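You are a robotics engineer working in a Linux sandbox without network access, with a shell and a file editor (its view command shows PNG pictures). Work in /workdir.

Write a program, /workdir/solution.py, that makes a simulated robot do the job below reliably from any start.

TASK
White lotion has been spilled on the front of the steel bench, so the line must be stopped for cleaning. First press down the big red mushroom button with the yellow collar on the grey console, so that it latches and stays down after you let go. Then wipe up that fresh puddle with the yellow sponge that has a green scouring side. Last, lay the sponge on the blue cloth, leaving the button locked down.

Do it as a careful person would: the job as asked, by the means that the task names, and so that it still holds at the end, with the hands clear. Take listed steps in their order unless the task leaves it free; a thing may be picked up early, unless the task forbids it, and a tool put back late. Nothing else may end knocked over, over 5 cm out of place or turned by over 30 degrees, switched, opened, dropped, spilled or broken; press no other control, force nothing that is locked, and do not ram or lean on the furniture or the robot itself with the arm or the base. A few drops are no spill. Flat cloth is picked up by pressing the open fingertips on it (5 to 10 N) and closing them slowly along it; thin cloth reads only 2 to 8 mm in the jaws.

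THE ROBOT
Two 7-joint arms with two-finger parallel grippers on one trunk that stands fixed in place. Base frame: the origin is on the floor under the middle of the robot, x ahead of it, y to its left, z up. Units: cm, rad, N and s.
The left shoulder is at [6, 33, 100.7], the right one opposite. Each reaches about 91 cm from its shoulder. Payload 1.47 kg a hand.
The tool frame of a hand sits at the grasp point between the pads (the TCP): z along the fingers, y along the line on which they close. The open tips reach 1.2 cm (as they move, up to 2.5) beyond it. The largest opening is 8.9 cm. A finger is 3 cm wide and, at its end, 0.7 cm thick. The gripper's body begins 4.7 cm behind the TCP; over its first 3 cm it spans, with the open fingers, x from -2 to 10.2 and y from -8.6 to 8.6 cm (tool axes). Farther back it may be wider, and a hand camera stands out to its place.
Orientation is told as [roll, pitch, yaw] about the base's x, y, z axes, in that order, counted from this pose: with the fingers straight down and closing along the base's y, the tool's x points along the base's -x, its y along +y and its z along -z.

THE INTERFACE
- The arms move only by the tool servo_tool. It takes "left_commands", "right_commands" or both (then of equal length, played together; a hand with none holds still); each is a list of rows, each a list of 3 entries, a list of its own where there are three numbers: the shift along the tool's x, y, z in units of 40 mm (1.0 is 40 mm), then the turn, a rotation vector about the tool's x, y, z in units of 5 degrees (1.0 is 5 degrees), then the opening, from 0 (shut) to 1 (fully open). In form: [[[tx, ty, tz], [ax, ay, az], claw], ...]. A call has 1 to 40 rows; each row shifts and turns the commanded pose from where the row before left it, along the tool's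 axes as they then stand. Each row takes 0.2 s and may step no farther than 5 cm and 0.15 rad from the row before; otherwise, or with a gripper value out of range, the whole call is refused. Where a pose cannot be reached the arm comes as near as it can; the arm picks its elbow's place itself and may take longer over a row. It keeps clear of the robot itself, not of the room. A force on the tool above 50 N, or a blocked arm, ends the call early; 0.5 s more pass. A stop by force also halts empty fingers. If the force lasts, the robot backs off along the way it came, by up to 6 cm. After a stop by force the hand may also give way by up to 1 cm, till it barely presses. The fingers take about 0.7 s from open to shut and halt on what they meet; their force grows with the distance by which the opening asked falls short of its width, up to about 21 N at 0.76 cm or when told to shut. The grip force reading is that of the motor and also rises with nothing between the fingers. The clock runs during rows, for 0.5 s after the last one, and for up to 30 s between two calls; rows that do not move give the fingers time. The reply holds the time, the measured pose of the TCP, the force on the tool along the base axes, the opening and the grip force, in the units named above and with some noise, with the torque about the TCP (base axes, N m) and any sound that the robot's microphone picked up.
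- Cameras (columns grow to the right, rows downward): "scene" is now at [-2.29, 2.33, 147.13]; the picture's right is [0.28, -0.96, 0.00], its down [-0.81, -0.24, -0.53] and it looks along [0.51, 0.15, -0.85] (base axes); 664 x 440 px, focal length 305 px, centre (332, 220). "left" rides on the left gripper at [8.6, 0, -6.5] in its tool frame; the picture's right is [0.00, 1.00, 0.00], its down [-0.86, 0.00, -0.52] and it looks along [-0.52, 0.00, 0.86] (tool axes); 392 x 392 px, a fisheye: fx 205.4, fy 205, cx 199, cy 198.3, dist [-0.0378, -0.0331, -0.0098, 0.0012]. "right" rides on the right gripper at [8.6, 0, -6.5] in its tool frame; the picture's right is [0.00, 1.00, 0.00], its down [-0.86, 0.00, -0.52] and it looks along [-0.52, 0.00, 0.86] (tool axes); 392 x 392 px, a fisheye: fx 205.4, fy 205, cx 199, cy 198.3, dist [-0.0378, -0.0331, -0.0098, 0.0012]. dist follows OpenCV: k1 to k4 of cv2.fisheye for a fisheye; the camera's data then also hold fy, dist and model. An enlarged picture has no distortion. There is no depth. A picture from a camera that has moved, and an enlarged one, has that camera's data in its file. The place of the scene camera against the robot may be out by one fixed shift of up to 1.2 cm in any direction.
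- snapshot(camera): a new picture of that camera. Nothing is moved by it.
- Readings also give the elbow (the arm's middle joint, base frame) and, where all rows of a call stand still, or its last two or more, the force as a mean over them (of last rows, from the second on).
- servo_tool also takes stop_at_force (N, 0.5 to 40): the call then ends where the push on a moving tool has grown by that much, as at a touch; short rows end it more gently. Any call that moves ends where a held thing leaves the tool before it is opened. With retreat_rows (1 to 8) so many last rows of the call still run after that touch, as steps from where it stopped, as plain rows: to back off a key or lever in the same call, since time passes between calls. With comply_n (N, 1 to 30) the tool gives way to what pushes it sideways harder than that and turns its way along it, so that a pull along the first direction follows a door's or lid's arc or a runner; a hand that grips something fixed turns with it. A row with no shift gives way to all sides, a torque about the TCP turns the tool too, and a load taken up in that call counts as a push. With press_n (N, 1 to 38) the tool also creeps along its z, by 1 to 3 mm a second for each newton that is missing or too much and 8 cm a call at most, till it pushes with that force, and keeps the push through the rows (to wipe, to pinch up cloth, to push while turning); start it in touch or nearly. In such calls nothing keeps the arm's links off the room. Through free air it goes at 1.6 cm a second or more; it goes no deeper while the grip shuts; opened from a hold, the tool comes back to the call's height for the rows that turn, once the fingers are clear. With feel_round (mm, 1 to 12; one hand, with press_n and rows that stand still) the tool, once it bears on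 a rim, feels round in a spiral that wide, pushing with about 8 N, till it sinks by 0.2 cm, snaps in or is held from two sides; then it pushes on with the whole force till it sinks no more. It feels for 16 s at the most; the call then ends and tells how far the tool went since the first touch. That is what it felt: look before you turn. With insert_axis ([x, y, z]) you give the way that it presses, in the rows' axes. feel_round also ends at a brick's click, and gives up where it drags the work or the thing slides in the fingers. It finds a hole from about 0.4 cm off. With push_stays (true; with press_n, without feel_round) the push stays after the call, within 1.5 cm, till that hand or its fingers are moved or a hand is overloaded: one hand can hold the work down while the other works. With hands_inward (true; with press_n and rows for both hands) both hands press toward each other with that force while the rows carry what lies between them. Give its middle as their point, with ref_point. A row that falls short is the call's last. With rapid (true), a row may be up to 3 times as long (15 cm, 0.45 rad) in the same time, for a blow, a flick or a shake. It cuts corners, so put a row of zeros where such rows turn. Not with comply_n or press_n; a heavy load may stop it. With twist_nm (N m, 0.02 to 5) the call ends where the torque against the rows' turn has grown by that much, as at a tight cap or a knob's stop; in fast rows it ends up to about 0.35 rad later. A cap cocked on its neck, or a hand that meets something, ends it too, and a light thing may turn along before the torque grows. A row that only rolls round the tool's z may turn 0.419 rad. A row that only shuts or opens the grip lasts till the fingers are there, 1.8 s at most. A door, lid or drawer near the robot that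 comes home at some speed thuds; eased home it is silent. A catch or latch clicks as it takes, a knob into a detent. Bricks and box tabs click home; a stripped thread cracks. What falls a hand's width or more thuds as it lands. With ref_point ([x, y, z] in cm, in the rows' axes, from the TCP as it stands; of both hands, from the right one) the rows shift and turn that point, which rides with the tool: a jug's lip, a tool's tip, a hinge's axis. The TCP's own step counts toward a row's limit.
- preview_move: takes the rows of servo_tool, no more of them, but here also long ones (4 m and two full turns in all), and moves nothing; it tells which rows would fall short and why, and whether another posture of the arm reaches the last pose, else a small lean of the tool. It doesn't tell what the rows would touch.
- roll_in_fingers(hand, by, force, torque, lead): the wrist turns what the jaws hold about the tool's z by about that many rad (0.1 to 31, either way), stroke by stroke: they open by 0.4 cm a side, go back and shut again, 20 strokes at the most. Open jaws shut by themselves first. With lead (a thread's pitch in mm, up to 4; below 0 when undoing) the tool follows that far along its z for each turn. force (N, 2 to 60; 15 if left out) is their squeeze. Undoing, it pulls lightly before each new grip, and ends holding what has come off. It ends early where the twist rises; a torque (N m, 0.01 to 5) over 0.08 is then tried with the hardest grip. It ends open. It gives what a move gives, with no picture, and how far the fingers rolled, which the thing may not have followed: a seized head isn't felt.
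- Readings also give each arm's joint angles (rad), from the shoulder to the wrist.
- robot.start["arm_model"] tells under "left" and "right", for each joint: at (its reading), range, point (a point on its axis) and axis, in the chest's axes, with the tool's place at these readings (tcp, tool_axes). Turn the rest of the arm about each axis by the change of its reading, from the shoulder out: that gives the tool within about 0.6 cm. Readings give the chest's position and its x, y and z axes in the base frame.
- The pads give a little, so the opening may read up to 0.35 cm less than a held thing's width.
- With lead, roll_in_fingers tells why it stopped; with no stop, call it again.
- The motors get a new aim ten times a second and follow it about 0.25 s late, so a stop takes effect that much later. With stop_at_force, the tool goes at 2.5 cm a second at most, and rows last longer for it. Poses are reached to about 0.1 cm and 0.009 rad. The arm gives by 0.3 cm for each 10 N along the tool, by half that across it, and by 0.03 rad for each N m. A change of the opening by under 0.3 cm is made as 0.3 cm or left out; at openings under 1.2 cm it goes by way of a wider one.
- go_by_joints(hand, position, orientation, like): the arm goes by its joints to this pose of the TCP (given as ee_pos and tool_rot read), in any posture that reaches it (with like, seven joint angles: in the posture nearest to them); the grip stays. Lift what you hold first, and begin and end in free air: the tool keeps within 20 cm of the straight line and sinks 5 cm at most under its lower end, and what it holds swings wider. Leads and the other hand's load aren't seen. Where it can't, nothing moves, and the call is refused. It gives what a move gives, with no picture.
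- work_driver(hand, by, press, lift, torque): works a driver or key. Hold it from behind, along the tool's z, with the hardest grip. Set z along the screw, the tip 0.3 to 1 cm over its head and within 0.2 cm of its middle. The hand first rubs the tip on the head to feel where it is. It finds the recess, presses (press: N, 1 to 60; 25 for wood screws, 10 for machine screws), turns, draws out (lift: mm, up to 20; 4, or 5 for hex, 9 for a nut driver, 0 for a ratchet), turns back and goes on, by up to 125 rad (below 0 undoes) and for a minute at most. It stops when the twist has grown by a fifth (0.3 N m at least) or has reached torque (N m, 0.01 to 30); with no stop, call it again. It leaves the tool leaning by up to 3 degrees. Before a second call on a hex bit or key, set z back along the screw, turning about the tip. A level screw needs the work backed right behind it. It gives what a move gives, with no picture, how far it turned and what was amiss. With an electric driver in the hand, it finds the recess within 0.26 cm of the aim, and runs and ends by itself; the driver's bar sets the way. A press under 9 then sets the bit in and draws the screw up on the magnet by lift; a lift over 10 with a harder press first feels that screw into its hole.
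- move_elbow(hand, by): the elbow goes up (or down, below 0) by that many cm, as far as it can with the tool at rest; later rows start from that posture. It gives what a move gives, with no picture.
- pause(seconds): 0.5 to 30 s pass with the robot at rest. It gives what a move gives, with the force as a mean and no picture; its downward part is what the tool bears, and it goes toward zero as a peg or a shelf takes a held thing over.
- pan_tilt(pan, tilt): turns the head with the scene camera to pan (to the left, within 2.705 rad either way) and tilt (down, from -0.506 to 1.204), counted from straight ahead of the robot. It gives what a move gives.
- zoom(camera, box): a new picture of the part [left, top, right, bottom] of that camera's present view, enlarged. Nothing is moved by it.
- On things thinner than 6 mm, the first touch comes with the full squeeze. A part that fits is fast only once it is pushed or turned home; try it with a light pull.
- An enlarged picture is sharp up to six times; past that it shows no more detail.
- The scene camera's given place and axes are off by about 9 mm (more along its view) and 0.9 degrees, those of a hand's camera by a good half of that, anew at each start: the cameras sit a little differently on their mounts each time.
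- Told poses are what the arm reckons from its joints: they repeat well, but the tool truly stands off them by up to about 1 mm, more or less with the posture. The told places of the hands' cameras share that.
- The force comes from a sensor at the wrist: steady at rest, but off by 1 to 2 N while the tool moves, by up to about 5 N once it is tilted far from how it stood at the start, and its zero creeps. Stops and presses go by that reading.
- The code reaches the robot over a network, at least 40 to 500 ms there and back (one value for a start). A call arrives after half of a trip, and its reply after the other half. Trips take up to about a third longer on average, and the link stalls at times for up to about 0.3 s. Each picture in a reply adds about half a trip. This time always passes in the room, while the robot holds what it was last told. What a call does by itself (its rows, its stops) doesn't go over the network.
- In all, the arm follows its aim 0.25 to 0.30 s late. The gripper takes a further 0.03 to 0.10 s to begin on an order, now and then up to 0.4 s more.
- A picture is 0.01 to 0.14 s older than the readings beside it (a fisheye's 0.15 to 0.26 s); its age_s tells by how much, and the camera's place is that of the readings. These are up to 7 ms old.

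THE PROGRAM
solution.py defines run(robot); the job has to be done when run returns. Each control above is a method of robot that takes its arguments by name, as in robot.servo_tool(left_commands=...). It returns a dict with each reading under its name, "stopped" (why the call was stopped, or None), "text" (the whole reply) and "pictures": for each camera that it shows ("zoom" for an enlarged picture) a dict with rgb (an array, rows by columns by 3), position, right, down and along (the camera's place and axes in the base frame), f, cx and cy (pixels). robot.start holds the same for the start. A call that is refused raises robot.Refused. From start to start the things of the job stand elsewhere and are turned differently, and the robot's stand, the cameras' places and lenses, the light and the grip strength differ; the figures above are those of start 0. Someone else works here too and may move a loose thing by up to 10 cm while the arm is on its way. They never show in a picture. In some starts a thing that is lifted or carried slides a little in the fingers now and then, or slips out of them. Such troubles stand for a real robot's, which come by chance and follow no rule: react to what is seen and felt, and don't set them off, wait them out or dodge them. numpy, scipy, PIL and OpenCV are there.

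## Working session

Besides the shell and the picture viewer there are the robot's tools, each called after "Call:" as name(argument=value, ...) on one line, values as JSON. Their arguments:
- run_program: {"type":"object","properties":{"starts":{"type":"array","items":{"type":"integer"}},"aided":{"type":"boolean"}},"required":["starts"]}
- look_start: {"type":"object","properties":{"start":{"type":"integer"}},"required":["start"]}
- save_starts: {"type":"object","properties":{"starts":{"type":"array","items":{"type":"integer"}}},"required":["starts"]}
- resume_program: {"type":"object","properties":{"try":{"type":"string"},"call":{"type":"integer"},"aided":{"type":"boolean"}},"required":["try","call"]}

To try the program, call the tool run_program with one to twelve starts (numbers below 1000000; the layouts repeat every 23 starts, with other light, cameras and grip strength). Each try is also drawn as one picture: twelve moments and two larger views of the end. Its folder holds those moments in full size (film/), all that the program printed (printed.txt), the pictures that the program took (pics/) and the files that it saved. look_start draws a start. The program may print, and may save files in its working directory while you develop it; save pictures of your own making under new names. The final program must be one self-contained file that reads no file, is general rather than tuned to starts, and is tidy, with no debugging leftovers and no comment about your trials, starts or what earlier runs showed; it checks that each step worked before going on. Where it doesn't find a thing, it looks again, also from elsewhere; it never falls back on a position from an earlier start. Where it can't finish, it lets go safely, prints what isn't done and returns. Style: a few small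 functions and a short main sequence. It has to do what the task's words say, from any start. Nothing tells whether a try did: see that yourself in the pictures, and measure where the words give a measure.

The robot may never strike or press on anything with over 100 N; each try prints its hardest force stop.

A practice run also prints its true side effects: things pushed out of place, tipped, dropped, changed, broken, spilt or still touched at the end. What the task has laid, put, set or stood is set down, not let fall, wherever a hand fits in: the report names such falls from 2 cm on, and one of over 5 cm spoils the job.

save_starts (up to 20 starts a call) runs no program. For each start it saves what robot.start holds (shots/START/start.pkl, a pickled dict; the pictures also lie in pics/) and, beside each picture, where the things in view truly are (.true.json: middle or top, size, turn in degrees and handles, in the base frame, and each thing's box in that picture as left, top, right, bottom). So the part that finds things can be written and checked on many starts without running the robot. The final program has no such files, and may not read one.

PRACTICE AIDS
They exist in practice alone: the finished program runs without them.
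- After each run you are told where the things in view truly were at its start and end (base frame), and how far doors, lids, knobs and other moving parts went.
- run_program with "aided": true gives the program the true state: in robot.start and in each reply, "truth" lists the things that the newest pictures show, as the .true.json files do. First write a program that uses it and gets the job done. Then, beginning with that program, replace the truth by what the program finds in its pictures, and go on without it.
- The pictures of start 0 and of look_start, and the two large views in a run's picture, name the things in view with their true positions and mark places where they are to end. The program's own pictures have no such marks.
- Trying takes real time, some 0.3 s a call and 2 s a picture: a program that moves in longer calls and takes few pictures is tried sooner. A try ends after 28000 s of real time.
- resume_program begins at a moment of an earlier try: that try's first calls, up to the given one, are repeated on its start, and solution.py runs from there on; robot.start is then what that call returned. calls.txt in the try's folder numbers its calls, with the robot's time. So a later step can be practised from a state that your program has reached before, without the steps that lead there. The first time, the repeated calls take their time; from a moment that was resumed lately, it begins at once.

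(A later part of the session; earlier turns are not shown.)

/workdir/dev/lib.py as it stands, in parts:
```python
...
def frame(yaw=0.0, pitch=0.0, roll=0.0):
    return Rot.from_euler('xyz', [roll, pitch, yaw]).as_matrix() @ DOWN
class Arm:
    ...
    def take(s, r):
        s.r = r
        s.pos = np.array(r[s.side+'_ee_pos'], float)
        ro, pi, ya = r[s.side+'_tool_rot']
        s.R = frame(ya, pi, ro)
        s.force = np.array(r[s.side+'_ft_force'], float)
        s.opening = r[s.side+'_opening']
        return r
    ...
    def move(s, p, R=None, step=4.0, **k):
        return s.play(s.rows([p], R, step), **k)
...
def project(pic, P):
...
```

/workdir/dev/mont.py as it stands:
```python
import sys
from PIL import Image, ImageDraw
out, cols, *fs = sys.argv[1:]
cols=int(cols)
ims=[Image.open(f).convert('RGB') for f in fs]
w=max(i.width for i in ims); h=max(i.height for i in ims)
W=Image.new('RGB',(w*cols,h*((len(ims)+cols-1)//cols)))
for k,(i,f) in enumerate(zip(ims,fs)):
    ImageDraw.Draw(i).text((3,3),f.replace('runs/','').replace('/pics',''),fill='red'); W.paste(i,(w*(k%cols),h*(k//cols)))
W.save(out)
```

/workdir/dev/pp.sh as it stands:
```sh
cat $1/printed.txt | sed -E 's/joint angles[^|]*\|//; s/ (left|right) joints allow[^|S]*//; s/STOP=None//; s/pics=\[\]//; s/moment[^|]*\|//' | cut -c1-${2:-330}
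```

```bash
cd /workdir; cat > dev/data.py <<'E'
import pickle,json,glob,numpy as np
def load(s):
    d=pickle.load(open(f'/workdir/shots/{s}/start.pkl','rb'))
    T={}
    for c in ['scene','left','right']:
        for t in json.load(open(f'/workdir/shots/{s}/pics/000_{c}.true.json'))['things']: T[t['name']]=t
    return d,T
STARTS=sorted(int(p.split('/')[-1]) for p in glob.glob('/workdir/shots/*'))
E
cat > dev/s2.py <<'E'
from data import *
for s in range(23):
    d,T=load(s); c=np.array(T['sponge']['corners'])[:,:2]
    e=[c[1]-c[0],c[2]-c[1]]; e.sort(key=np.linalg.norm)
    a=(np.degrees(np.arctan2(e[1][1],e[1][0]))+90)%180-90
    print(s,T['sponge']['centre'],round(a),np.round([np.linalg.norm(x) for x in e],1),'puck',T.get('jar puck',{}).get('centre'),d['left_joint angles'],d['right_joint angles'],round(d['pictures']['scene']['f']))
J=np.array([load(s)[0]['left_joint angles']+load(s)[0]['right_joint angles']+load(s)[0]['left_ee_pos']+load(s)[0]['right_ee_pos'] for s in STARTS]); np.set_printoptions(suppress=True,linewidth=200); print(J.min(0)); print(J.max(0))
E
cd dev; python3 s2.py
```

```text
0 [37.5, 37.5, 86.4] -76 [6. 9.] puck [58.0, 32.9, 89.2] [0.796, -0.3, -0.178, 1.676, -0.052, 1.763, -2.525] [-0.571, -0.199, -0.119, 1.642, -0.023, 1.696, 2.452] 305
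1 [27.4, 29.5, 86.4] 40 [6.1 9. ] puck [58.0, 37.2, 89.2] [0.766, -0.26, -0.115, 1.806, -0.031, 1.595, -2.489] [-0.634, -0.195, -0.18, 1.623, -0.033, 1.712, 2.327] 327
2 [30.0, 33.0, 86.4] 17 [6.1 9. ] puck [58.0, 35.3, 89.2] [1.098, -0.461, -0.414, 1.991, -0.178, 1.576, -2.419] [-0.726, -0.215, -0.084, 1.707, -0.017, 1.649, 2.332] 285
3 [28.9, 41.9, 86.4] -80 [6.  8.9] puck [58.0, 36.4, 89.2] [1.278, -0.553, -0.52, 1.946, -0.267, 1.688, -2.347] [0.955, -0.269, -0.283, 1.651, -0.075, 1.751, -2.475] 269
4 [42.7, 23.9, 86.4] 48 [5.9 8.9] puck None [0.881, -0.232, -0.223, 1.595, -0.052, 1.773, -2.489] [-0.565, -0.222, -0.183, 1.717, -0.04, 1.642, 2.395] 291
5 [26.2, 36.1, 86.4] 79 [6. 9.] puck [61.2, 27.5, 89.2] [1.094, -0.384, -0.396, 1.833, -0.147, 1.663, -2.431] [-0.595, -0.25, -0.101, 1.864, -0.024, 1.525, 2.449] 250
6 [35.0, 35.8, 86.4] 89 [6.  8.9] puck None [1.185, -0.501, -0.454, 1.794, -0.216, 1.801, -2.41] [0.894, -0.234, -0.237, 1.571, -0.056, 1.796, -2.491] 249
7 [42.4, 37.8, 86.4] -43 [6.  8.9] puck None [0.915, -0.309, -0.262, 1.716, -0.08, 1.726, -2.489] [-0.651, -0.175, -0.049, 1.567, -0.01, 1.745, 2.438] 334
8 [38.3, 23.3, 86.4] -65 [6.  8.9] puck [58.0, 40.2, 89.2] [0.941, -0.482, -0.309, 1.993, -0.143, 1.611, -2.485] [-0.759, -0.225, -0.026, 1.751, -0.005, 1.616, 2.354] 311
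9 [42.0, 37.2, 86.4] -31 [6.1 9. ] puck [66.1, 27.5, 89.2] [1.166, -0.604, -0.464, 2.073, -0.258, 1.618, -2.379] [-0.628, -0.209, -0.073, 1.691, -0.016, 1.662, 2.44] 302
10 [36.0, 25.7, 86.4] -55 [5.9 9. ] puck [58.0, 36.7, 89.2] [0.918, -0.339, -0.26, 1.845, -0.087, 1.627, -2.475] [-0.63, -0.251, -0.195, 1.852, -0.047, 1.538, 2.321] 252
11 [41.1, 34.7, 86.4] -33 [6.  8.9] puck [58.0, 41.9, 89.2] [1.178, -0.593, -0.447, 1.885, -0.25, 1.798, -2.398] [-0.75, -0.251, 0.089, 1.874, 0.023, 1.517, 2.477] 293
12 [33.1, 35.6, 86.4] 29 [6. 9.] puck [63.0, 31.6, 89.2] [1.506, -0.595, -0.81, 1.901, -0.421, 1.669, -2.396] [-0.59, -0.192, -0.113, 1.62, -0.021, 1.71, 2.438] 301
13 [34.7, 38.7, 86.4] -33 [6.  8.9] puck [63.0, 36.5, 89.2] [1.215, -0.593, -0.665, 2.046, -0.353, 1.585, -2.51] [-0.476, 0.138, -0.253, 1.557, 0.035, 1.452, 2.41] 252
14 [43.0, 33.9, 86.4] 37 [6. 9.] puck [58.0, 39.0, 89.2] [1.052, -0.356, -0.365, 1.841, -0.126, 1.635, -2.44] [-0.637, -0.25, -0.08, 1.859, -0.021, 1.531, 2.428] 296
15 [42.1, 38.7, 86.4] -45 [6. 9.] puck [58.0, 34.0, 89.2] [0.967, -0.48, -0.325, 1.841, -0.15, 1.759, -2.492] [-0.49, 0.136, -0.237, 1.557, 0.031, 1.452, 2.412] 256
16 [37.5, 31.7, 86.4] -16 [6.  8.9] puck [58.0, 36.3, 89.2] [1.475, -0.66, -0.766, 1.901, -0.445, 1.735, -2.395] [-0.401, 0.241, -0.33, 1.159, 0.077, 1.754, 2.433] 326
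17 [30.5, 26.2, 86.4] -14 [6. 9.] puck [58.0, 32.3, 89.2] [1.04, -0.429, -0.365, 1.878, -0.15, 1.667, -2.45] [-0.747, -0.227, -0.024, 1.758, -0.005, 1.611, 2.372] 264
18 [46.2, 30.4, 86.4] -27 [6.  8.9] puck [63.0, 36.3, 89.2] [1.094, -0.412, -0.401, 1.885, -0.157, 1.639, -2.429] [-0.677, -0.232, -0.126, 1.768, -0.028, 1.602, 2.34] 326
19 [34.3, 37.7, 86.4] -75 [5.9 9. ] puck None [0.963, -0.565, -0.328, 1.925, -0.18, 1.754, -2.491] [-0.74, -0.227, 0.091, 1.752, 0.021, 1.614, 2.489] 304
20 [37.5, 35.6, 86.4] 48 [5.9 8.9] puck [58.0, 43.9, 89.2] [0.998, -0.586, -0.358, 2.025, -0.197, 1.674, -2.466] [-0.756, -0.267, 0.103, 1.991, 0.026, 1.415, 2.48] 252
21 [33.6, 24.9, 86.4] -10 [5.9 8.9] puck [63.0, 31.5, 89.2] [0.785, -0.293, -0.14, 1.878, -0.042, 1.552, -2.489] [-0.742, -0.227, -0.099, 1.751, -0.023, 1.618, 2.302] 275
22 [27.7, 40.1, 86.4] -41 [6. 9.] puck [53.9, 27.5, 89.2] [0.89, -0.464, -0.279, 1.756, -0.127, 1.834, -2.538] [-0.323, 0.143, -0.408, 1.557, 0.058, 1.454, 2.407] 284
[  0.592  -0.668  -0.819   1.555  -0.45    1.494  -2.688  -0.855  -0.71   -0.67    1.159  -0.272   1.415  -2.491  32.75    7.49  109.99   31.97  -66.56  107.96 ]
[  1.511  -0.141   0.065   2.126   0.009   1.876  -2.335   1.234   0.241   0.188   2.114   0.103   1.82    2.545  41.72   25.53  120.86   47.59  -11.77  120.94 ]
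```

```bash
cd /workdir; cat dev/lib.py > solution.py; cat >> solution.py <<'E'
def run(robot):
    L, R = Arm(robot,'left'), Arm(robot,'right')
    print(robot.pan_tilt(pan=0.1, tilt=0.95)['text'][-200:])
    for p in ([42,38,104],[27,41,104],[27,25,104]):
        for yaw in (-30,-50,-75):
            L.move(p, frame(np.radians(yaw)))
            L.move([p[0],p[1],93], frame(np.radians(yaw)))
            robot.snapshot(camera='scene')
            L.move(p, frame(np.radians(yaw)))
        L.move([34,20,100], frame(0))
    r = robot.preview_move(left_commands=[[[0,0,0],[0,0,20],1.0]]); print(r)
    r = robot.go_by_joints(hand='right', position=[55,-28,115], orientation=[0,0,1.0], like=[-0.2,0,0,1.4,0,1.7,2.0]); print(r['text']); R.take(r)
    R.move([66,-28,104])
    robot.snapshot(camera='right')
    robot.snapshot(camera='scene')
    r = robot.go_by_joints(hand='right', position=[36,-58,118], orientation=[0,0,0], like=[-0.57,-0.2,-0.1,1.64,0,1.7,2.45]); print(r['text'])
E
```

```text
(no output)
```

Call:
run_program(starts=[3])

```text
start 3: the program ran to its end; ended at 66 s after 46 calls; force stops 0; side effects: sponge was laid on the spill, not wiped over it; picture: runs/009_start3/film.png
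truly, at the start (base frame, cm): emergency stop button middle [66.5, -22.5, 93.6], slid to 0.0 (shut 0.0, open 0.8); sponge middle [28.9, 41.9, 86.4]; wiping cloth middle [36.3, -8.2, 84.9], its own corners [[25.6, 1.5, 85.1], [26.4, -18.2, 84.9], [46.3, -17.5, 84.9], [45.5, 2.2, 85.0]], 100% lying open; gripper lift switch middle [55.5, -15.5, 92.0], turned to 0.0 degrees (shut 0.0, open 90.0); outfeed stop button middle [55.5, -8.0, 91.6], slid to -0.0 (shut 0.0, open 0.3); outfeed start button middle [55.5, -2.0, 91.6], slid to -0.0 (shut 0.0, open 0.3); gripper jaw switch middle [55.5, -23.5, 92.0], turned to 0.0 degrees (shut 0.0, open 90.0); pusher button middle [55.5, -31.0, 91.6], slid to -0.0 (shut 0.0, open 0.3); counter reset button middle [64.0, -7.5, 91.6], slid to -0.0 (shut 0.0, open 0.3); check scale middle [61.5, 18.4, 85.7], turned -90.0 degrees; capper button middle [64.0, -1.5, 91.6], slid to -0.0 (shut 0.0, open 0.3); outfeed speed dial middle [66.5, -14.5, 92.0], turned to 60.0 degrees (shut 0.0, open 120.0); jar puck middle [58.0, 36.4, 89.2], turned -87.0 degrees; packing drawer middle [40.2, 32.0, 73.8], slid to 0.0 (shut 0.0, open 34.0); main switch middle [66.5, -30.5, 92.0], turned to 90.0 degrees (shut 0.0, open 90.0)
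truly, at the end (base frame, cm): emergency stop button middle [66.5, -22.5, 93.6], slid to 0.0 (shut 0.0, open 0.8); sponge middle [29.2, 42.0, 86.4]; wiping cloth middle [36.3, -8.2, 84.9], its own corners [[25.6, 1.5, 85.1], [26.4, -18.2, 84.9], [46.3, -17.5, 84.9], [45.5, 2.2, 85.0]], 100% lying open; packing drawer middle [40.2, 32.0, 73.8], slid to 0.0 (shut 0.0, open 34.0); check scale middle [61.5, 18.4, 85.7], turned -90.0 degrees; jar puck middle [58.0, 36.4, 89.2], turned -87.0 degrees; outfeed start button middle [55.5, -2.0, 91.6], slid to -0.0 (shut 0.0, open 0.3); outfeed stop button middle [55.5, -8.0, 91.6], slid to -0.0 (shut 0.0, open 0.3); capper button middle [64.0, -1.5, 91.6], slid to -0.0 (shut 0.0, open 0.3); jar cap middle [54.5, 51.4, 88.6], turned -50.0 degrees; filled cream jar middle [54.5, 51.4, 86.8], turned -50.0 degrees; counter reset button middle [64.0, -7.5, 91.6], slid to -0.0 (shut 0.0, open 0.3); gripper lift switch middle [55.5, -15.5, 92.0], turned to 0.0 degrees (shut 0.0, open 90.0); pusher button middle [55.5, -31.0, 91.6], slid to -0.0 (shut 0.0, open 0.3); inner plug middle [71.4, 38.2, 85.5], turned -90.0 degrees
truly, parts that move: emergency stop button slides from 0 (shut) to 8 (open) mm: 0 at the start, 0 to 0 on the way, 0 at the end; gripper lift switch turns from 0 (shut) to 90 (open) degrees: 0 at the start, 0 to 0 on the way, 0 at the end; outfeed stop button slides from 0 (shut) to 3 (open) mm: -0 at the start, -0 to -0 on the way, -0 at the end; outfeed start button slides from 0 (shut) to 3 (open) mm: -0 at the start, -0 to -0 on the way, -0 at the end; gripper jaw switch turns from 0 (shut) to 90 (open) degrees: 0 at the start, 0 to 0 on the way, 0 at the end; pusher button slides from 0 (shut) to 3 (open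) mm: -0 at the start, -0 to -0 on the way, -0 at the end; counter reset button slides from 0 (shut) to 3 (open) mm: -0 at the start, -0 to -0 on the way, -0 at the end; capper button slides from 0 (shut) to 3 (open) mm: -0 at the start, -0 to -0 on the way, -0 at the end
4 | ee_pos: [34.06, 20.04, 99.97] | tool_rot: [-0.005, 0.005, 0.004] | ft_force: [-0.1, 0.4, -0.6] | moment: [-0.05, 0.0, 0.01] | opening: 8.89 | grip_force: 0.1 | joint angles: [1.909, -1.293, -0.881, 2.374, -0.859, 1.796, -1.81] | elbow: [18.91, 57.39, 111.91] | left joints allow a turn about the tool's z of: [1.745, -6.283] | hardest press of base, trunk or arm so far: 34 N | stops so far: 4 STOP=None pics=[]
{'stopped': None, 'text': 'every row is in reach', 'every row is in reach': '', 'pictures': {}}
t: 60.1
left_ee_pos: [34.06, 20.03, 99.97]
left_tool_rot: [-0.005, 0.005, 0.002]
left_ft_force: [-0.3, -0.1, -0.1]
left_moment: [0.04, -0.05, 0.0]
left_opening: 8.89
left_grip_force: 0.1
left_joint angles: [1.909, -1.293, -0.881, 2.375, -0.86, 1.796, -1.812]
left_elbow: [18.91, 57.39, 111.91]
right_ee_pos: [55.01, -27.99, 115.03]
right_tool_rot: [0.0, -0.004, 1.002]
right_ft_force: [0.0, 0.0, 0.1]
right_moment: [0.0, 0.0, 0.0]
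right_opening: 8.89
right_grip_force: 0.0
right_joint angles: [0.079, 0.096, 0.023, 1.4, 0.002, 1.644, 2.243]
right_elbow: [13.98, -32.19, 129.4]
chest position: [0.0, 0.01, 100.7]
chest axes: [[1.0, 0.0, 0.0], [0.0, 1.0, 0.0], [0.0, 0.0, 1.0]]
head pan, tilt: [0.101, 0.948]
hardest press of base, trunk or arm so far: 34 N
stops so far: 4
-- right 4 {} 
 t: 62.5 | ee_pos: [66.0, -28.03, 104.06] | tool_rot: [0.0, -0.005, 1.002] | ft_force: [-0.4, -0.1, 0.2] | moment: [0.01, -0.07, 0.0] | opening: 8.89 | grip_force: 0.0 | joint angles: [0.033, 0.459, 0.068, 1.218, -0.028, 1.463, 2.238] | elbow: [23.72, -32.12, 124.71] | right joints allow a turn about the tool's z of: [0.873, -5.585] | hardest press of base, trunk or arm so far: 34 N | stops so far: 4 STOP=None pics=[]
t: 65.9
left_ee_pos: [34.04, 20.04, 99.97]
left_tool_rot: [-0.005, 0.005, 0.002]
left_ft_force: [-0.1, 0.0, 0.0]
left_moment: [0.0, -0.03, -0.01]
left_opening: 8.89
left_grip_force: 0.1
left_joint angles: [1.908, -1.293, -0.88, 2.375, -0.859, 1.796, -1.812]
left_elbow: [18.8, 57.38, 111.91]
right_ee_pos: [36.08, -57.98, 117.98]
right_tool_rot: [-0.002, 0.0, 0.004]
right_ft_force: [-0.5, 0.1, 0.3]
right_moment: [-0.02, -0.07, 0.0]
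right_opening: 8.89
right_grip_force: 0.0
right_joint angles: [-0.565, -0.227, -0.103, 1.663, -0.024, 1.703, 2.47]
right_elbow: [4.41, -32.7, 130.38]
chest position: [0.0, 0.01, 100.7]
chest axes: [[1.0, 0.0, 0.0], [0.0, 1.0, 0.0], [0.0, 0.0, 1.0]]
head pan, tilt: [0.101, 0.948]
hardest press of base, trunk or arm so far: 34 N
stops so far: 4
```

```bash
cd /workdir; grep -v '^--' runs/009_start3/printed.txt | sed -E 's/moment[^|]*\|//; s/opening[^|]*\|//; s/grip_force[^|]*\|//; s/left joints allow a turn about the tool.s z of//;s/pics=\[\]//' | cut -c1-420 | head -40; P=runs/009_start3/pics; python3 dev/mont.py dev/a.png 3 $(ls $P/*scene.png | tail -10) $(ls $P/*right.png | tail -1)
```

```text
283, 1.651, -0.075, 1.751, -2.475]
right_elbow: [5.51, -36.18, 130.31]
chest position: [0.0, 0.02, 100.7]
chest axes: [[1.0, 0.0, 0.0], [0.0, 1.0, 0.0], [0.0, 0.0, 1.0]]
head pan, tilt: [0.101, 0.948]
 t: 3.7 | ee_pos: [42.0, 38.0, 103.96] | tool_rot: [-0.004, 0.0, -0.525] | ft_force: [-0.2, 0.3, -0.1] |    joint angles: [1.414, -1.08, -0.948, 2.138, -0.812, 1.752, -3.023] | elbow: [6.41, 57.8, 117.19] | : [0.524, -6.283] STOP=None 
 t: 5.2 | ee_pos: [41.96, 38.03, 93.06] | tool_rot: [-0.002, 0.003, -0.524] | ft_force: [0.0, 0.0, 0.0] |    joint angles: [1.408, -1.243, -1.138, 2.368, -1.035, 1.62, -2.946] | elbow: [6.29, 60.51, 112.22] | : [0.175, -6.283] STOP=None 
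 t: 7.1 | ee_pos: [41.94, 37.95, 104.05] | tool_rot: [0.01, -0.004, -0.525] | ft_force: [0.4, 0.3, -0.1] |    joint angles: [1.452, -1.131, -0.934, 2.14, -0.852, 1.794, -2.985] | elbow: [7.21, 58.49, 116.01] | : [0.524, -6.283] STOP=None 
 t: 8.5 | ee_pos: [42.04, 38.07, 103.97] | tool_rot: [-0.003, -0.002, -0.871] | ft_force: [-0.1, -0.2, -0.1] |    joint angles: [1.855, -1.573, -0.771, 2.07, -1.11, 2.25, -3.063] | elbow: [17.69, 60.12, 104.41] | : [0.175, -6.283] STOP=None 
 t: 10.9 | ee_pos: [41.51, 38.33, 95.1] | tool_rot: [0.002, 0.009, -0.865] | ft_force: [0.3, -0.1, 0.1] |    joint angles: [1.815, -1.845, -0.866, 2.285, -1.3, 2.285, -3.051] | elbow: [16.89, 60.29, 96.09] | : [0.0, -6.283] | the left forearm leant on something, up to 39 N | stops so far: 1 | stopped in row 3 (left hand): the arm was blocked (forearm on something outside); the commanded pose is now the measured one S
 t: 12.9 | ee_pos: [42.0, 38.0, 104.03] | tool_rot: [-0.002, 0.0, -0.876] | ft_force: [0.3, 0.0, -0.2] |    joint angles: [1.922, -1.627, -0.728, 2.061, -1.143, 2.325, -3.03] | elbow: [19.41, 59.5, 102.99] | : [0.175, -6.283] | stops so far: 1 STOP=None 
 t: 14.3 | ee_pos: [42.01, 37.97, 103.99] | tool_rot: [-0.001, -0.002, -1.087] | ft_force: [-0.2, -0.1, 0.1] |    joint angles: [2.316, -1.874, -0.421, 2.018, -1.3, 2.724, -3.056] | elbow: [27.5, 53.09, 96.49] | left hand out of reach, approached as far as the arm can: row 3 (row 3: the arm would meet the robot's body; short by 0.0 cm and 0.105 rad) | : [0.0, -6.283] | stops so far: 1 STOP=None 
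 t: 15.3 | ee_pos: [42.0, 37.98, 104.0] | tool_rot: [0.0, 0.0, -1.087] | ft_force: [0.0, -0.2, -0.1] |    joint angles: [2.316, -1.874, -0.421, 2.018, -1.3, 2.724, -3.056] | elbow: [27.5, 53.09, 96.49] | left hand out of reach, approached as far as the arm can: row 1 (row 1: the arm would meet the robot's body; short by 3.7 cm and 0.07 rad) | : [0.0, -6.283] | stops so far: 1 STOP=None 
 t: 16.8 | ee_pos: [42.0, 37.98, 104.0] | tool_rot: [0.0, 0.0, -1.087] | ft_force: [0.0, 0.0, 0.1] |    joint angles: [2.316, -1.874, -0.421, 2.018, -1.3, 2.724, -3.056] | elbow: [27.5, 53.09, 96.49] | left hand out of reach, approached as far as the arm can: row 1 (row 1: the arm would meet the robot's body; short by 0.0 cm and 0.105 rad) | : [0.0, -6.283] | stops so far: 1 STOP=None 
 t: 19.3 | ee_pos: [33.95, 19.98, 99.96] | tool_rot: [0.009, -0.002, -0.003] | ft_force: [0.7, -0.1, 0.2] |    joint angles: [2.238, -1.632, -0.798, 2.33, -1.025, 2.157, -1.578] | elbow: [27.2, 53.79, 102.61] | : [1.745, -6.283] | stops so far: 1 STOP=None 
 t: 21.3 | ee_pos: [27.0, 41.12, 103.82] | tool_rot: [-0.012, -0.005, -0.522] | ft_force: [0.0, -0.1, 0.4] |    joint angles: [1.979, -1.915, -0.342, 2.311, -0.728, 2.639, -2.232] | elbow: [19.2, 59.21, 95.5] | : [0.698, -6.283] | stops so far: 1 STOP=None 
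 t: 22.6 | ee_pos: [27.09, 41.14, 100.37] | tool_rot: [-0.005, 0.005, -0.52] | ft_force: [0.2, -0.1, -0.3] |    joint angles: [1.887, -2.002, -0.419, 2.417, -0.805, 2.613, -2.327] | elbow: [16.9, 59.6, 92.8] | : [0.698, -6.283] | the left forearm leant on something, up to 59 N | stops so far: 2 | stopped in row 3 (left hand): the arm was blocked; the commanded pose is now the measured one STOP=stopped in row 3 (left 
 t: 24.1 | ee_pos: [27.0, 40.97, 104.05] | tool_rot: [0.0, -0.002, -0.522] | ft_force: [0.2, 0.0, 0.0] |    joint angles: [1.892, -1.871, -0.387, 2.325, -0.749, 2.58, -2.318] | elbow: [17.2, 60.31, 96.69] | : [0.698, -6.283] | stops so far: 2 STOP=None 
 t: 25.5 | ee_pos: [26.96, 41.07, 103.91] | tool_rot: [-0.002, -0.005, -0.879] | ft_force: [0.1, -0.1, -0.1] |    joint angles: [2.011, -1.916, -0.326, 2.307, -0.717, 2.658, -2.555] | elbow: [20.0, 58.7, 95.4] | : [0.349, -6.283] | stops so far: 2 STOP=None 
 t: 26.9 | ee_pos: [26.98, 41.06, 100.34] | tool_rot: [0.005, 0.004, -0.876] | ft_force: [-0.2, 0.0, 0.0] |    joint angles: [1.901, -2.005, -0.407, 2.424, -0.801, 2.621, -2.665] | elbow: [17.19, 59.4, 92.71] | : [0.349, -6.283] | the left forearm leant on something, up to 62 N | stops so far: 3 | stopped in row 3 (left hand): the arm was blocked; the commanded pose is now the measured one STOP=stopped in row 3 (left
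 t: 28.4 | ee_pos: [26.98, 40.94, 104.0] | tool_rot: [0.004, 0.004, -0.878] | ft_force: [-0.2, 0.0, 0.0] |    joint angles: [1.908, -1.874, -0.382, 2.325, -0.747, 2.592, -2.656] | elbow: [17.59, 60.1, 96.59] | : [0.524, -6.283] | the left forearm leant on something, up to 6 N | stops so far: 3 STOP=None 
 t: 30.1 | ee_pos: [27.06, 41.06, 103.98] | tool_rot: [-0.003, -0.002, -1.307] | ft_force: [0.1, -0.2, 0.3] |    joint angles: [2.058, -1.923, -0.309, 2.293, -0.703, 2.686, -2.934] | elbow: [21.11, 58.09, 95.3] | : [0.175, -6.283] | stops so far: 3 STOP=None 
 t: 31.3 | ee_pos: [27.09, 40.83, 100.53] | tool_rot: [0.005, 0.002, -1.305] | ft_force: [-0.1, -0.2, 0.0] |    joint angles: [1.944, -2.016, -0.384, 2.416, -0.792, 2.642, -3.058] | elbow: [18.2, 58.89, 92.5] | left hand out of reach, approached as far as the arm can: row 2 (row 2: joint 2, 7 at its end (1 is at the shoulder); short by 3.7 cm and 0.0 rad) | : [0.0, -6.283] | the left forearm leant on something, up to
 t: 32.7 | ee_pos: [26.98, 41.21, 103.86] | tool_rot: [0.0, -0.002, -1.305] | ft_force: [0.3, 0.0, -0.1] |    joint angles: [1.995, -1.913, -0.335, 2.309, -0.724, 2.653, -2.998] | elbow: [19.6, 58.97, 95.5] | : [0.175, -6.283] | the left forearm leant on something, up to 34 N | hardest press of base, trunk or arm so far: 34 N | stops so far: 3 STOP=None 
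 t: 35.5 | ee_pos: [33.97, 19.93, 99.95] | tool_rot: [0.0, 0.009, -0.002] | ft_force: [0.1, 0.1, 0.1] |    joint angles: [2.054, -1.445, -0.864, 2.353, -0.937, 1.95, -1.703] | elbow: [22.81, 56.5, 107.78] | : [1.745, -6.283] | hardest press of base, trunk or arm so far: 34 N | stops so far: 3 STOP=None 
 t: 37.2 | ee_pos: [26.93, 25.01, 103.94] | tool_rot: [0.005, -0.007, -0.527] | ft_force: [0.0, 0.0, 0.0] |    joint angles: [2.049, -1.588, -0.586, 2.419, -0.745, 2.171, -2.084] | elbow: [22.12, 57.68, 104.59] | : [1.571, -6.283] | hardest press of base, trunk or arm so far: 34 N | stops so far: 3 STOP=None 
 t: 38.6 | ee_pos: [26.93, 24.97, 93.02] | tool_rot: [-0.003, 0.003, -0.524] | ft_force: [-0.4, -0.1, 0.3] |    joint angles: [1.819, -1.761, -0.845, 2.717, -0.953, 2.026, -2.194] | elbow: [17.0, 60.6, 98.62] | : [1.047, -6.283] | hardest press of base, trunk or arm so far: 34 N | stops so far: 3 STOP=None 
 t: 40.5 | ee_pos: [27.0, 24.97, 104.09] | tool_rot: [-0.004, 0.0, -0.524] | ft_force: [-0.2, -0.5, 0.2] |    joint angles: [1.941, -1.515, -0.607, 2.423, -0.716, 2.089, -2.171] | elbow: [19.3, 59.01, 106.61] | : [1.571, -6.283] | hardest press of base, trunk or arm so far: 34 N | stops so far: 3 STOP=None 
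 t: 41.9 | ee_pos: [27.04, 25.03, 103.95] | tool_rot: [0.004, 0.002, -0.867] | ft_force: [0.3, 0.0, 0.2] |    joint angles: [2.044, -1.58, -0.593, 2.414, -0.744, 2.168, -2.431] | elbow: [22.0, 57.8, 104.78] | : [1.222, -6.283] | hardest press of base, trunk or arm so far: 34 N | stops so far: 3 STOP=None 
 t: 43.3 | ee_pos: [26.93, 25.02, 92.92] | tool_rot: [-0.002, 0.0, -0.876] | ft_force: [-0.4, -0.1, -0.2] |    joint angles: [1.841, -1.789, -0.843, 2.717, -0.963, 2.054, -2.531] | elbow: [17.59, 60.2, 97.79] | : [0.698, -6.283] | hardest press of base, trunk or arm so far: 34 N | stops so far: 3 STOP=None 
 t: 45.3 | ee_pos: [27.02, 24.98, 104.02] | tool_rot: [-0.002, -0.003, -0.876] | ft_force: [0.0, -0.5, 0.0] |    joint angles: [1.965, -1.534, -0.604, 2.423, -0.724, 2.107, -2.503] | elbow: [19.99, 58.7, 106.1] | : [1.222, -6.283] | hardest press of base, trunk or arm so far: 34 N | stops so far: 3 STOP=None 
 t: 47.0 | ee_pos: [27.04, 25.02, 104.02] | tool_rot: [-0.002, 0.004, -1.302] | ft_force: [0.0, 0.3, 0.3] |    joint angles: [2.094, -1.609, -0.585, 2.402, -0.749, 2.204, -2.826] | elbow: [23.2, 57.1, 103.88] | : [0.873, -6.283] | hardest press of base, trunk or arm so far: 34 N | stops so far: 3 STOP=None 
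 t: 48.6 | ee_pos: [27.11, 25.01, 93.64] | tool_rot: [0.003, 0.005, -1.311] | ft_force: [-0.1, -0.1, 0.2] |    joint angles: [1.97, -1.874, -0.798, 2.681, -0.977, 2.176, -2.878] | elbow: [20.8, 58.3, 95.41] | : [0.175, -6.283] | the left forearm leant on something, up to 25 N | hardest press of base, trunk or arm so far: 34 N | stops so far: 4 | stopped in row 3 (left hand): the arm was blocked (forearm on something 
 t: 50.5 | ee_pos: [26.92, 24.98, 104.05] | tool_rot: [0.006, 0.002, -1.311] | ft_force: [0.2, 0.2, -0.2] |    joint angles: [2.084, -1.602, -0.583, 2.409, -0.747, 2.196, -2.841] | elbow: [22.89, 57.21, 104.2] | : [0.873, -6.283] | the left forearm leant on something, up to 12 N | hardest press of base, trunk or arm so far: 34 N | stops so far: 4 STOP=None 
 t: 53.4 | ee_pos: [34.06, 20.04, 99.97] | tool_rot: [-0.005, 0.005, 0.004] | ft_force: [-0.1, 0.4, -0.6] |    joint angles: [1.909, -1.293, -0.881, 2.374, -0.859, 1.796, -1.81] | elbow: [18.91, 57.39, 111.91] | : [1.745, -6.283] | hardest press of base, trunk or arm so far: 34 N | stops so far: 4 STOP=None 
{'stopped': None, 'text': 'every row is in reach', 'every row is in reach': '', 'pictures': {}}
t: 60.1
left_ee_pos: [34.06, 20.03, 99.97]
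left_tool_rot: [-0.005, 0.005, 0.002]
left_ft_force: [-0.3, -0.1, -0.1]
```

View /workdir/dev/a.png

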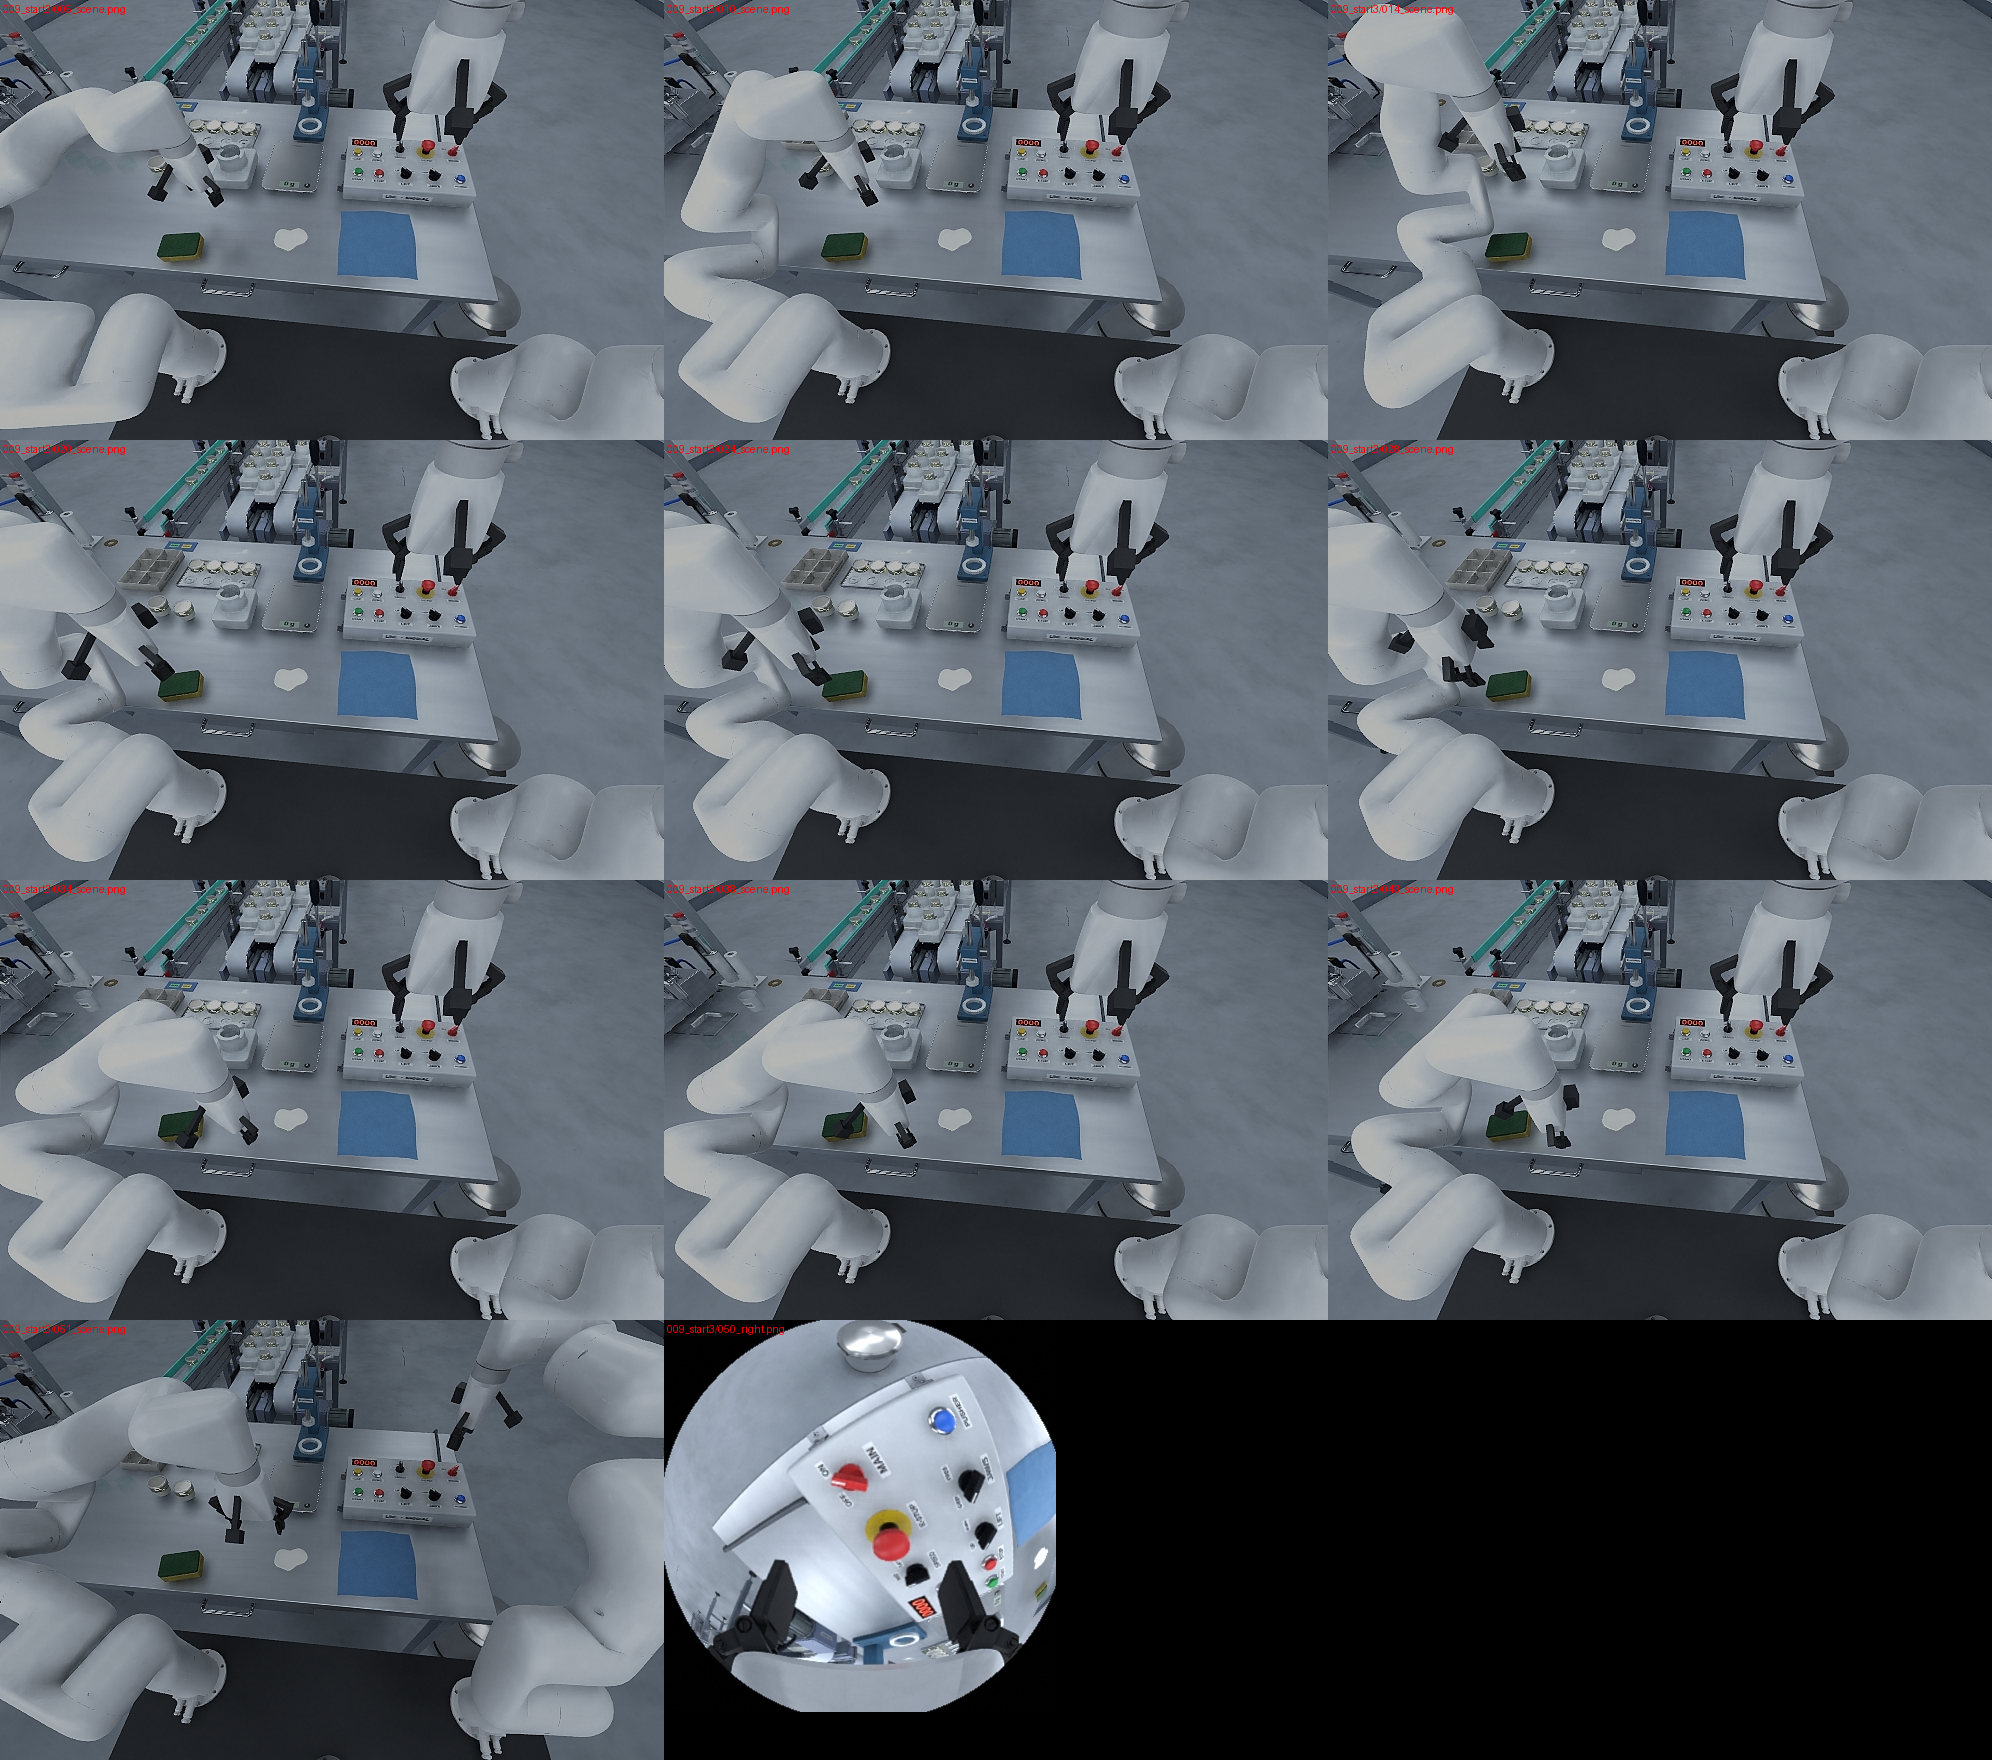

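```bash
cd /workdir/dev; cat > s3.py <<'E'
from data import *
from lib import *
def top(pic, c, half, z, res):
    xs = c[0]+half[0]-res*np.arange(int(2*half[0]/res)); ys = c[1]+half[1]-res*np.arange(int(2*half[1]/res))
    X,Y = np.meshgrid(xs,ys,indexing='ij')
    uv = project(pic, np.c_[X.ravel(),Y.ravel(),np.full(X.size,z)]).reshape(*X.shape,2).astype(np.float32)
    return cv2.remap(pic['rgb'], uv[...,0], uv[...,1], cv2.INTER_LINEAR)
ims=[]
for s in STARTS:
    d,T=load(s); c=T['wiping cloth']['centre']
    im=top(d['pictures']['scene'],[c[0],c[1]+28],[14,24],84.8,0.24).copy()
    cv2.putText(im,str(s),(2,12),0,0.4,(255,0,0)); ims.append(im)
W=np.vstack([np.hstack(ims[i:i+10]) for i in range(0,100,10)])
cv2.imwrite('a.png',W[...,::-1])
E
python3 s3.py
```

```text
(no output)
```

View /workdir/dev/a.png

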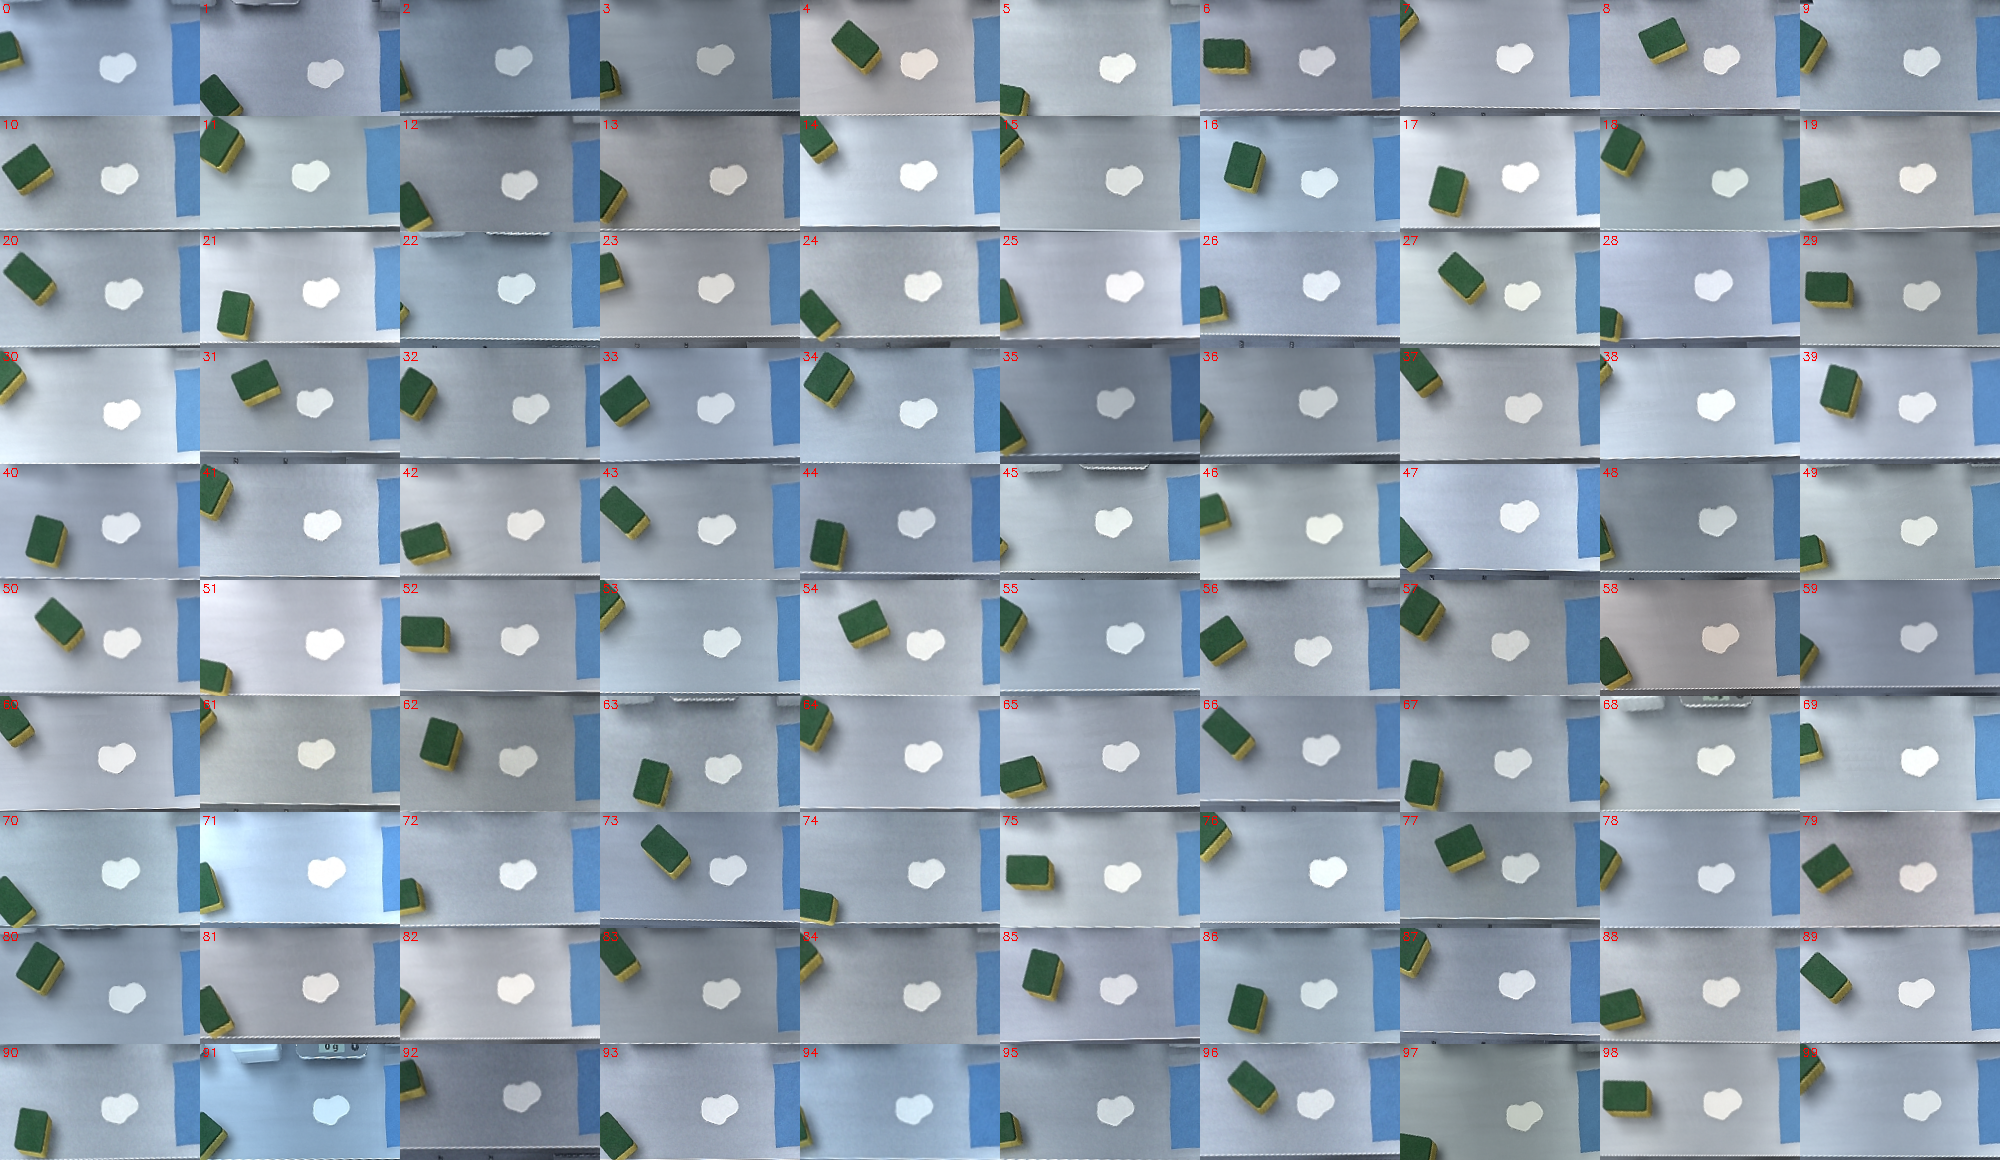

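```bash
cd /workdir/dev; cat > s4.py <<'E'
from data import *
from lib import *
np.set_printoptions(suppress=True,linewidth=200,precision=2)
def gains(rgb):
    px=rgb.reshape(-1,3).astype(float); px=px[(px.min(1)>50)&(px.max(1)<250)]
    g=np.median(px/px.mean(1,keepdims=True),axis=0); return 1/g
S={}
for s in STARTS:
    d,T=load(s)
    for cam in ('scene','left','right'):
        p=d['pictures'][cam]; g=gains(p['rgb'])
        hsv=cv2.cvtColor((p['rgb']*g/255).astype(np.float32),cv2.COLOR_RGB2HSV)
        S.setdefault((cam,'gain'),[]).append(g)
        H,Sa,V=hsv.transpose(2,0,1)
        for t in json.load(open(f'/workdir/shots/{s}/pics/000_{cam}.true.json'))['things']:
            l,u,r,b=t['box']; sl=np.s_[max(u-6,0):b+6,max(l-6,0):r+6]; h,sa,v=H[sl],Sa[sl],V[sl]
            for name,col,m in (('sponge','green',(h>80)&(h<175)&(sa>.25)&(v>.08)),('sponge','yellow',(h>30)&(h<75)&(sa>.3)&(v>.12)),('wiping cloth','blue',(h>185)&(h<240)&(sa>.22)&(v>.2)),('emergency stop button','red',((h>335)|(h<15))&(sa>.35)&(v>.15)),('emergency stop button','yellow',(h>30)&(h<75)&(sa>.3)&(v>.15))):
                if t['name']==name and m.sum()>10:
                    hh=h[m]; hh=np.where(hh>300,hh-360,hh)
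                    S.setdefault((cam,name,col),[]).append([np.median(hh),np.median(sa[m]),np.median(v[m]),m.sum()])
for k,v in S.items():
    v=np.array(v); print(k,len(v),v.min(0),v.max(0))
E
python3 s4.py
```

```text
Traceback (most recent call last):
  File "/workdir/dev/s4.py", line 16, in <module>
    l,u,r,b=t['box']; sl=np.s_[max(u-6,0):b+6,max(l-6,0):r+6]; h,sa,v=H[sl],Sa[sl],V[sl]
            ~^^^^^^^
KeyError: 'box'
```

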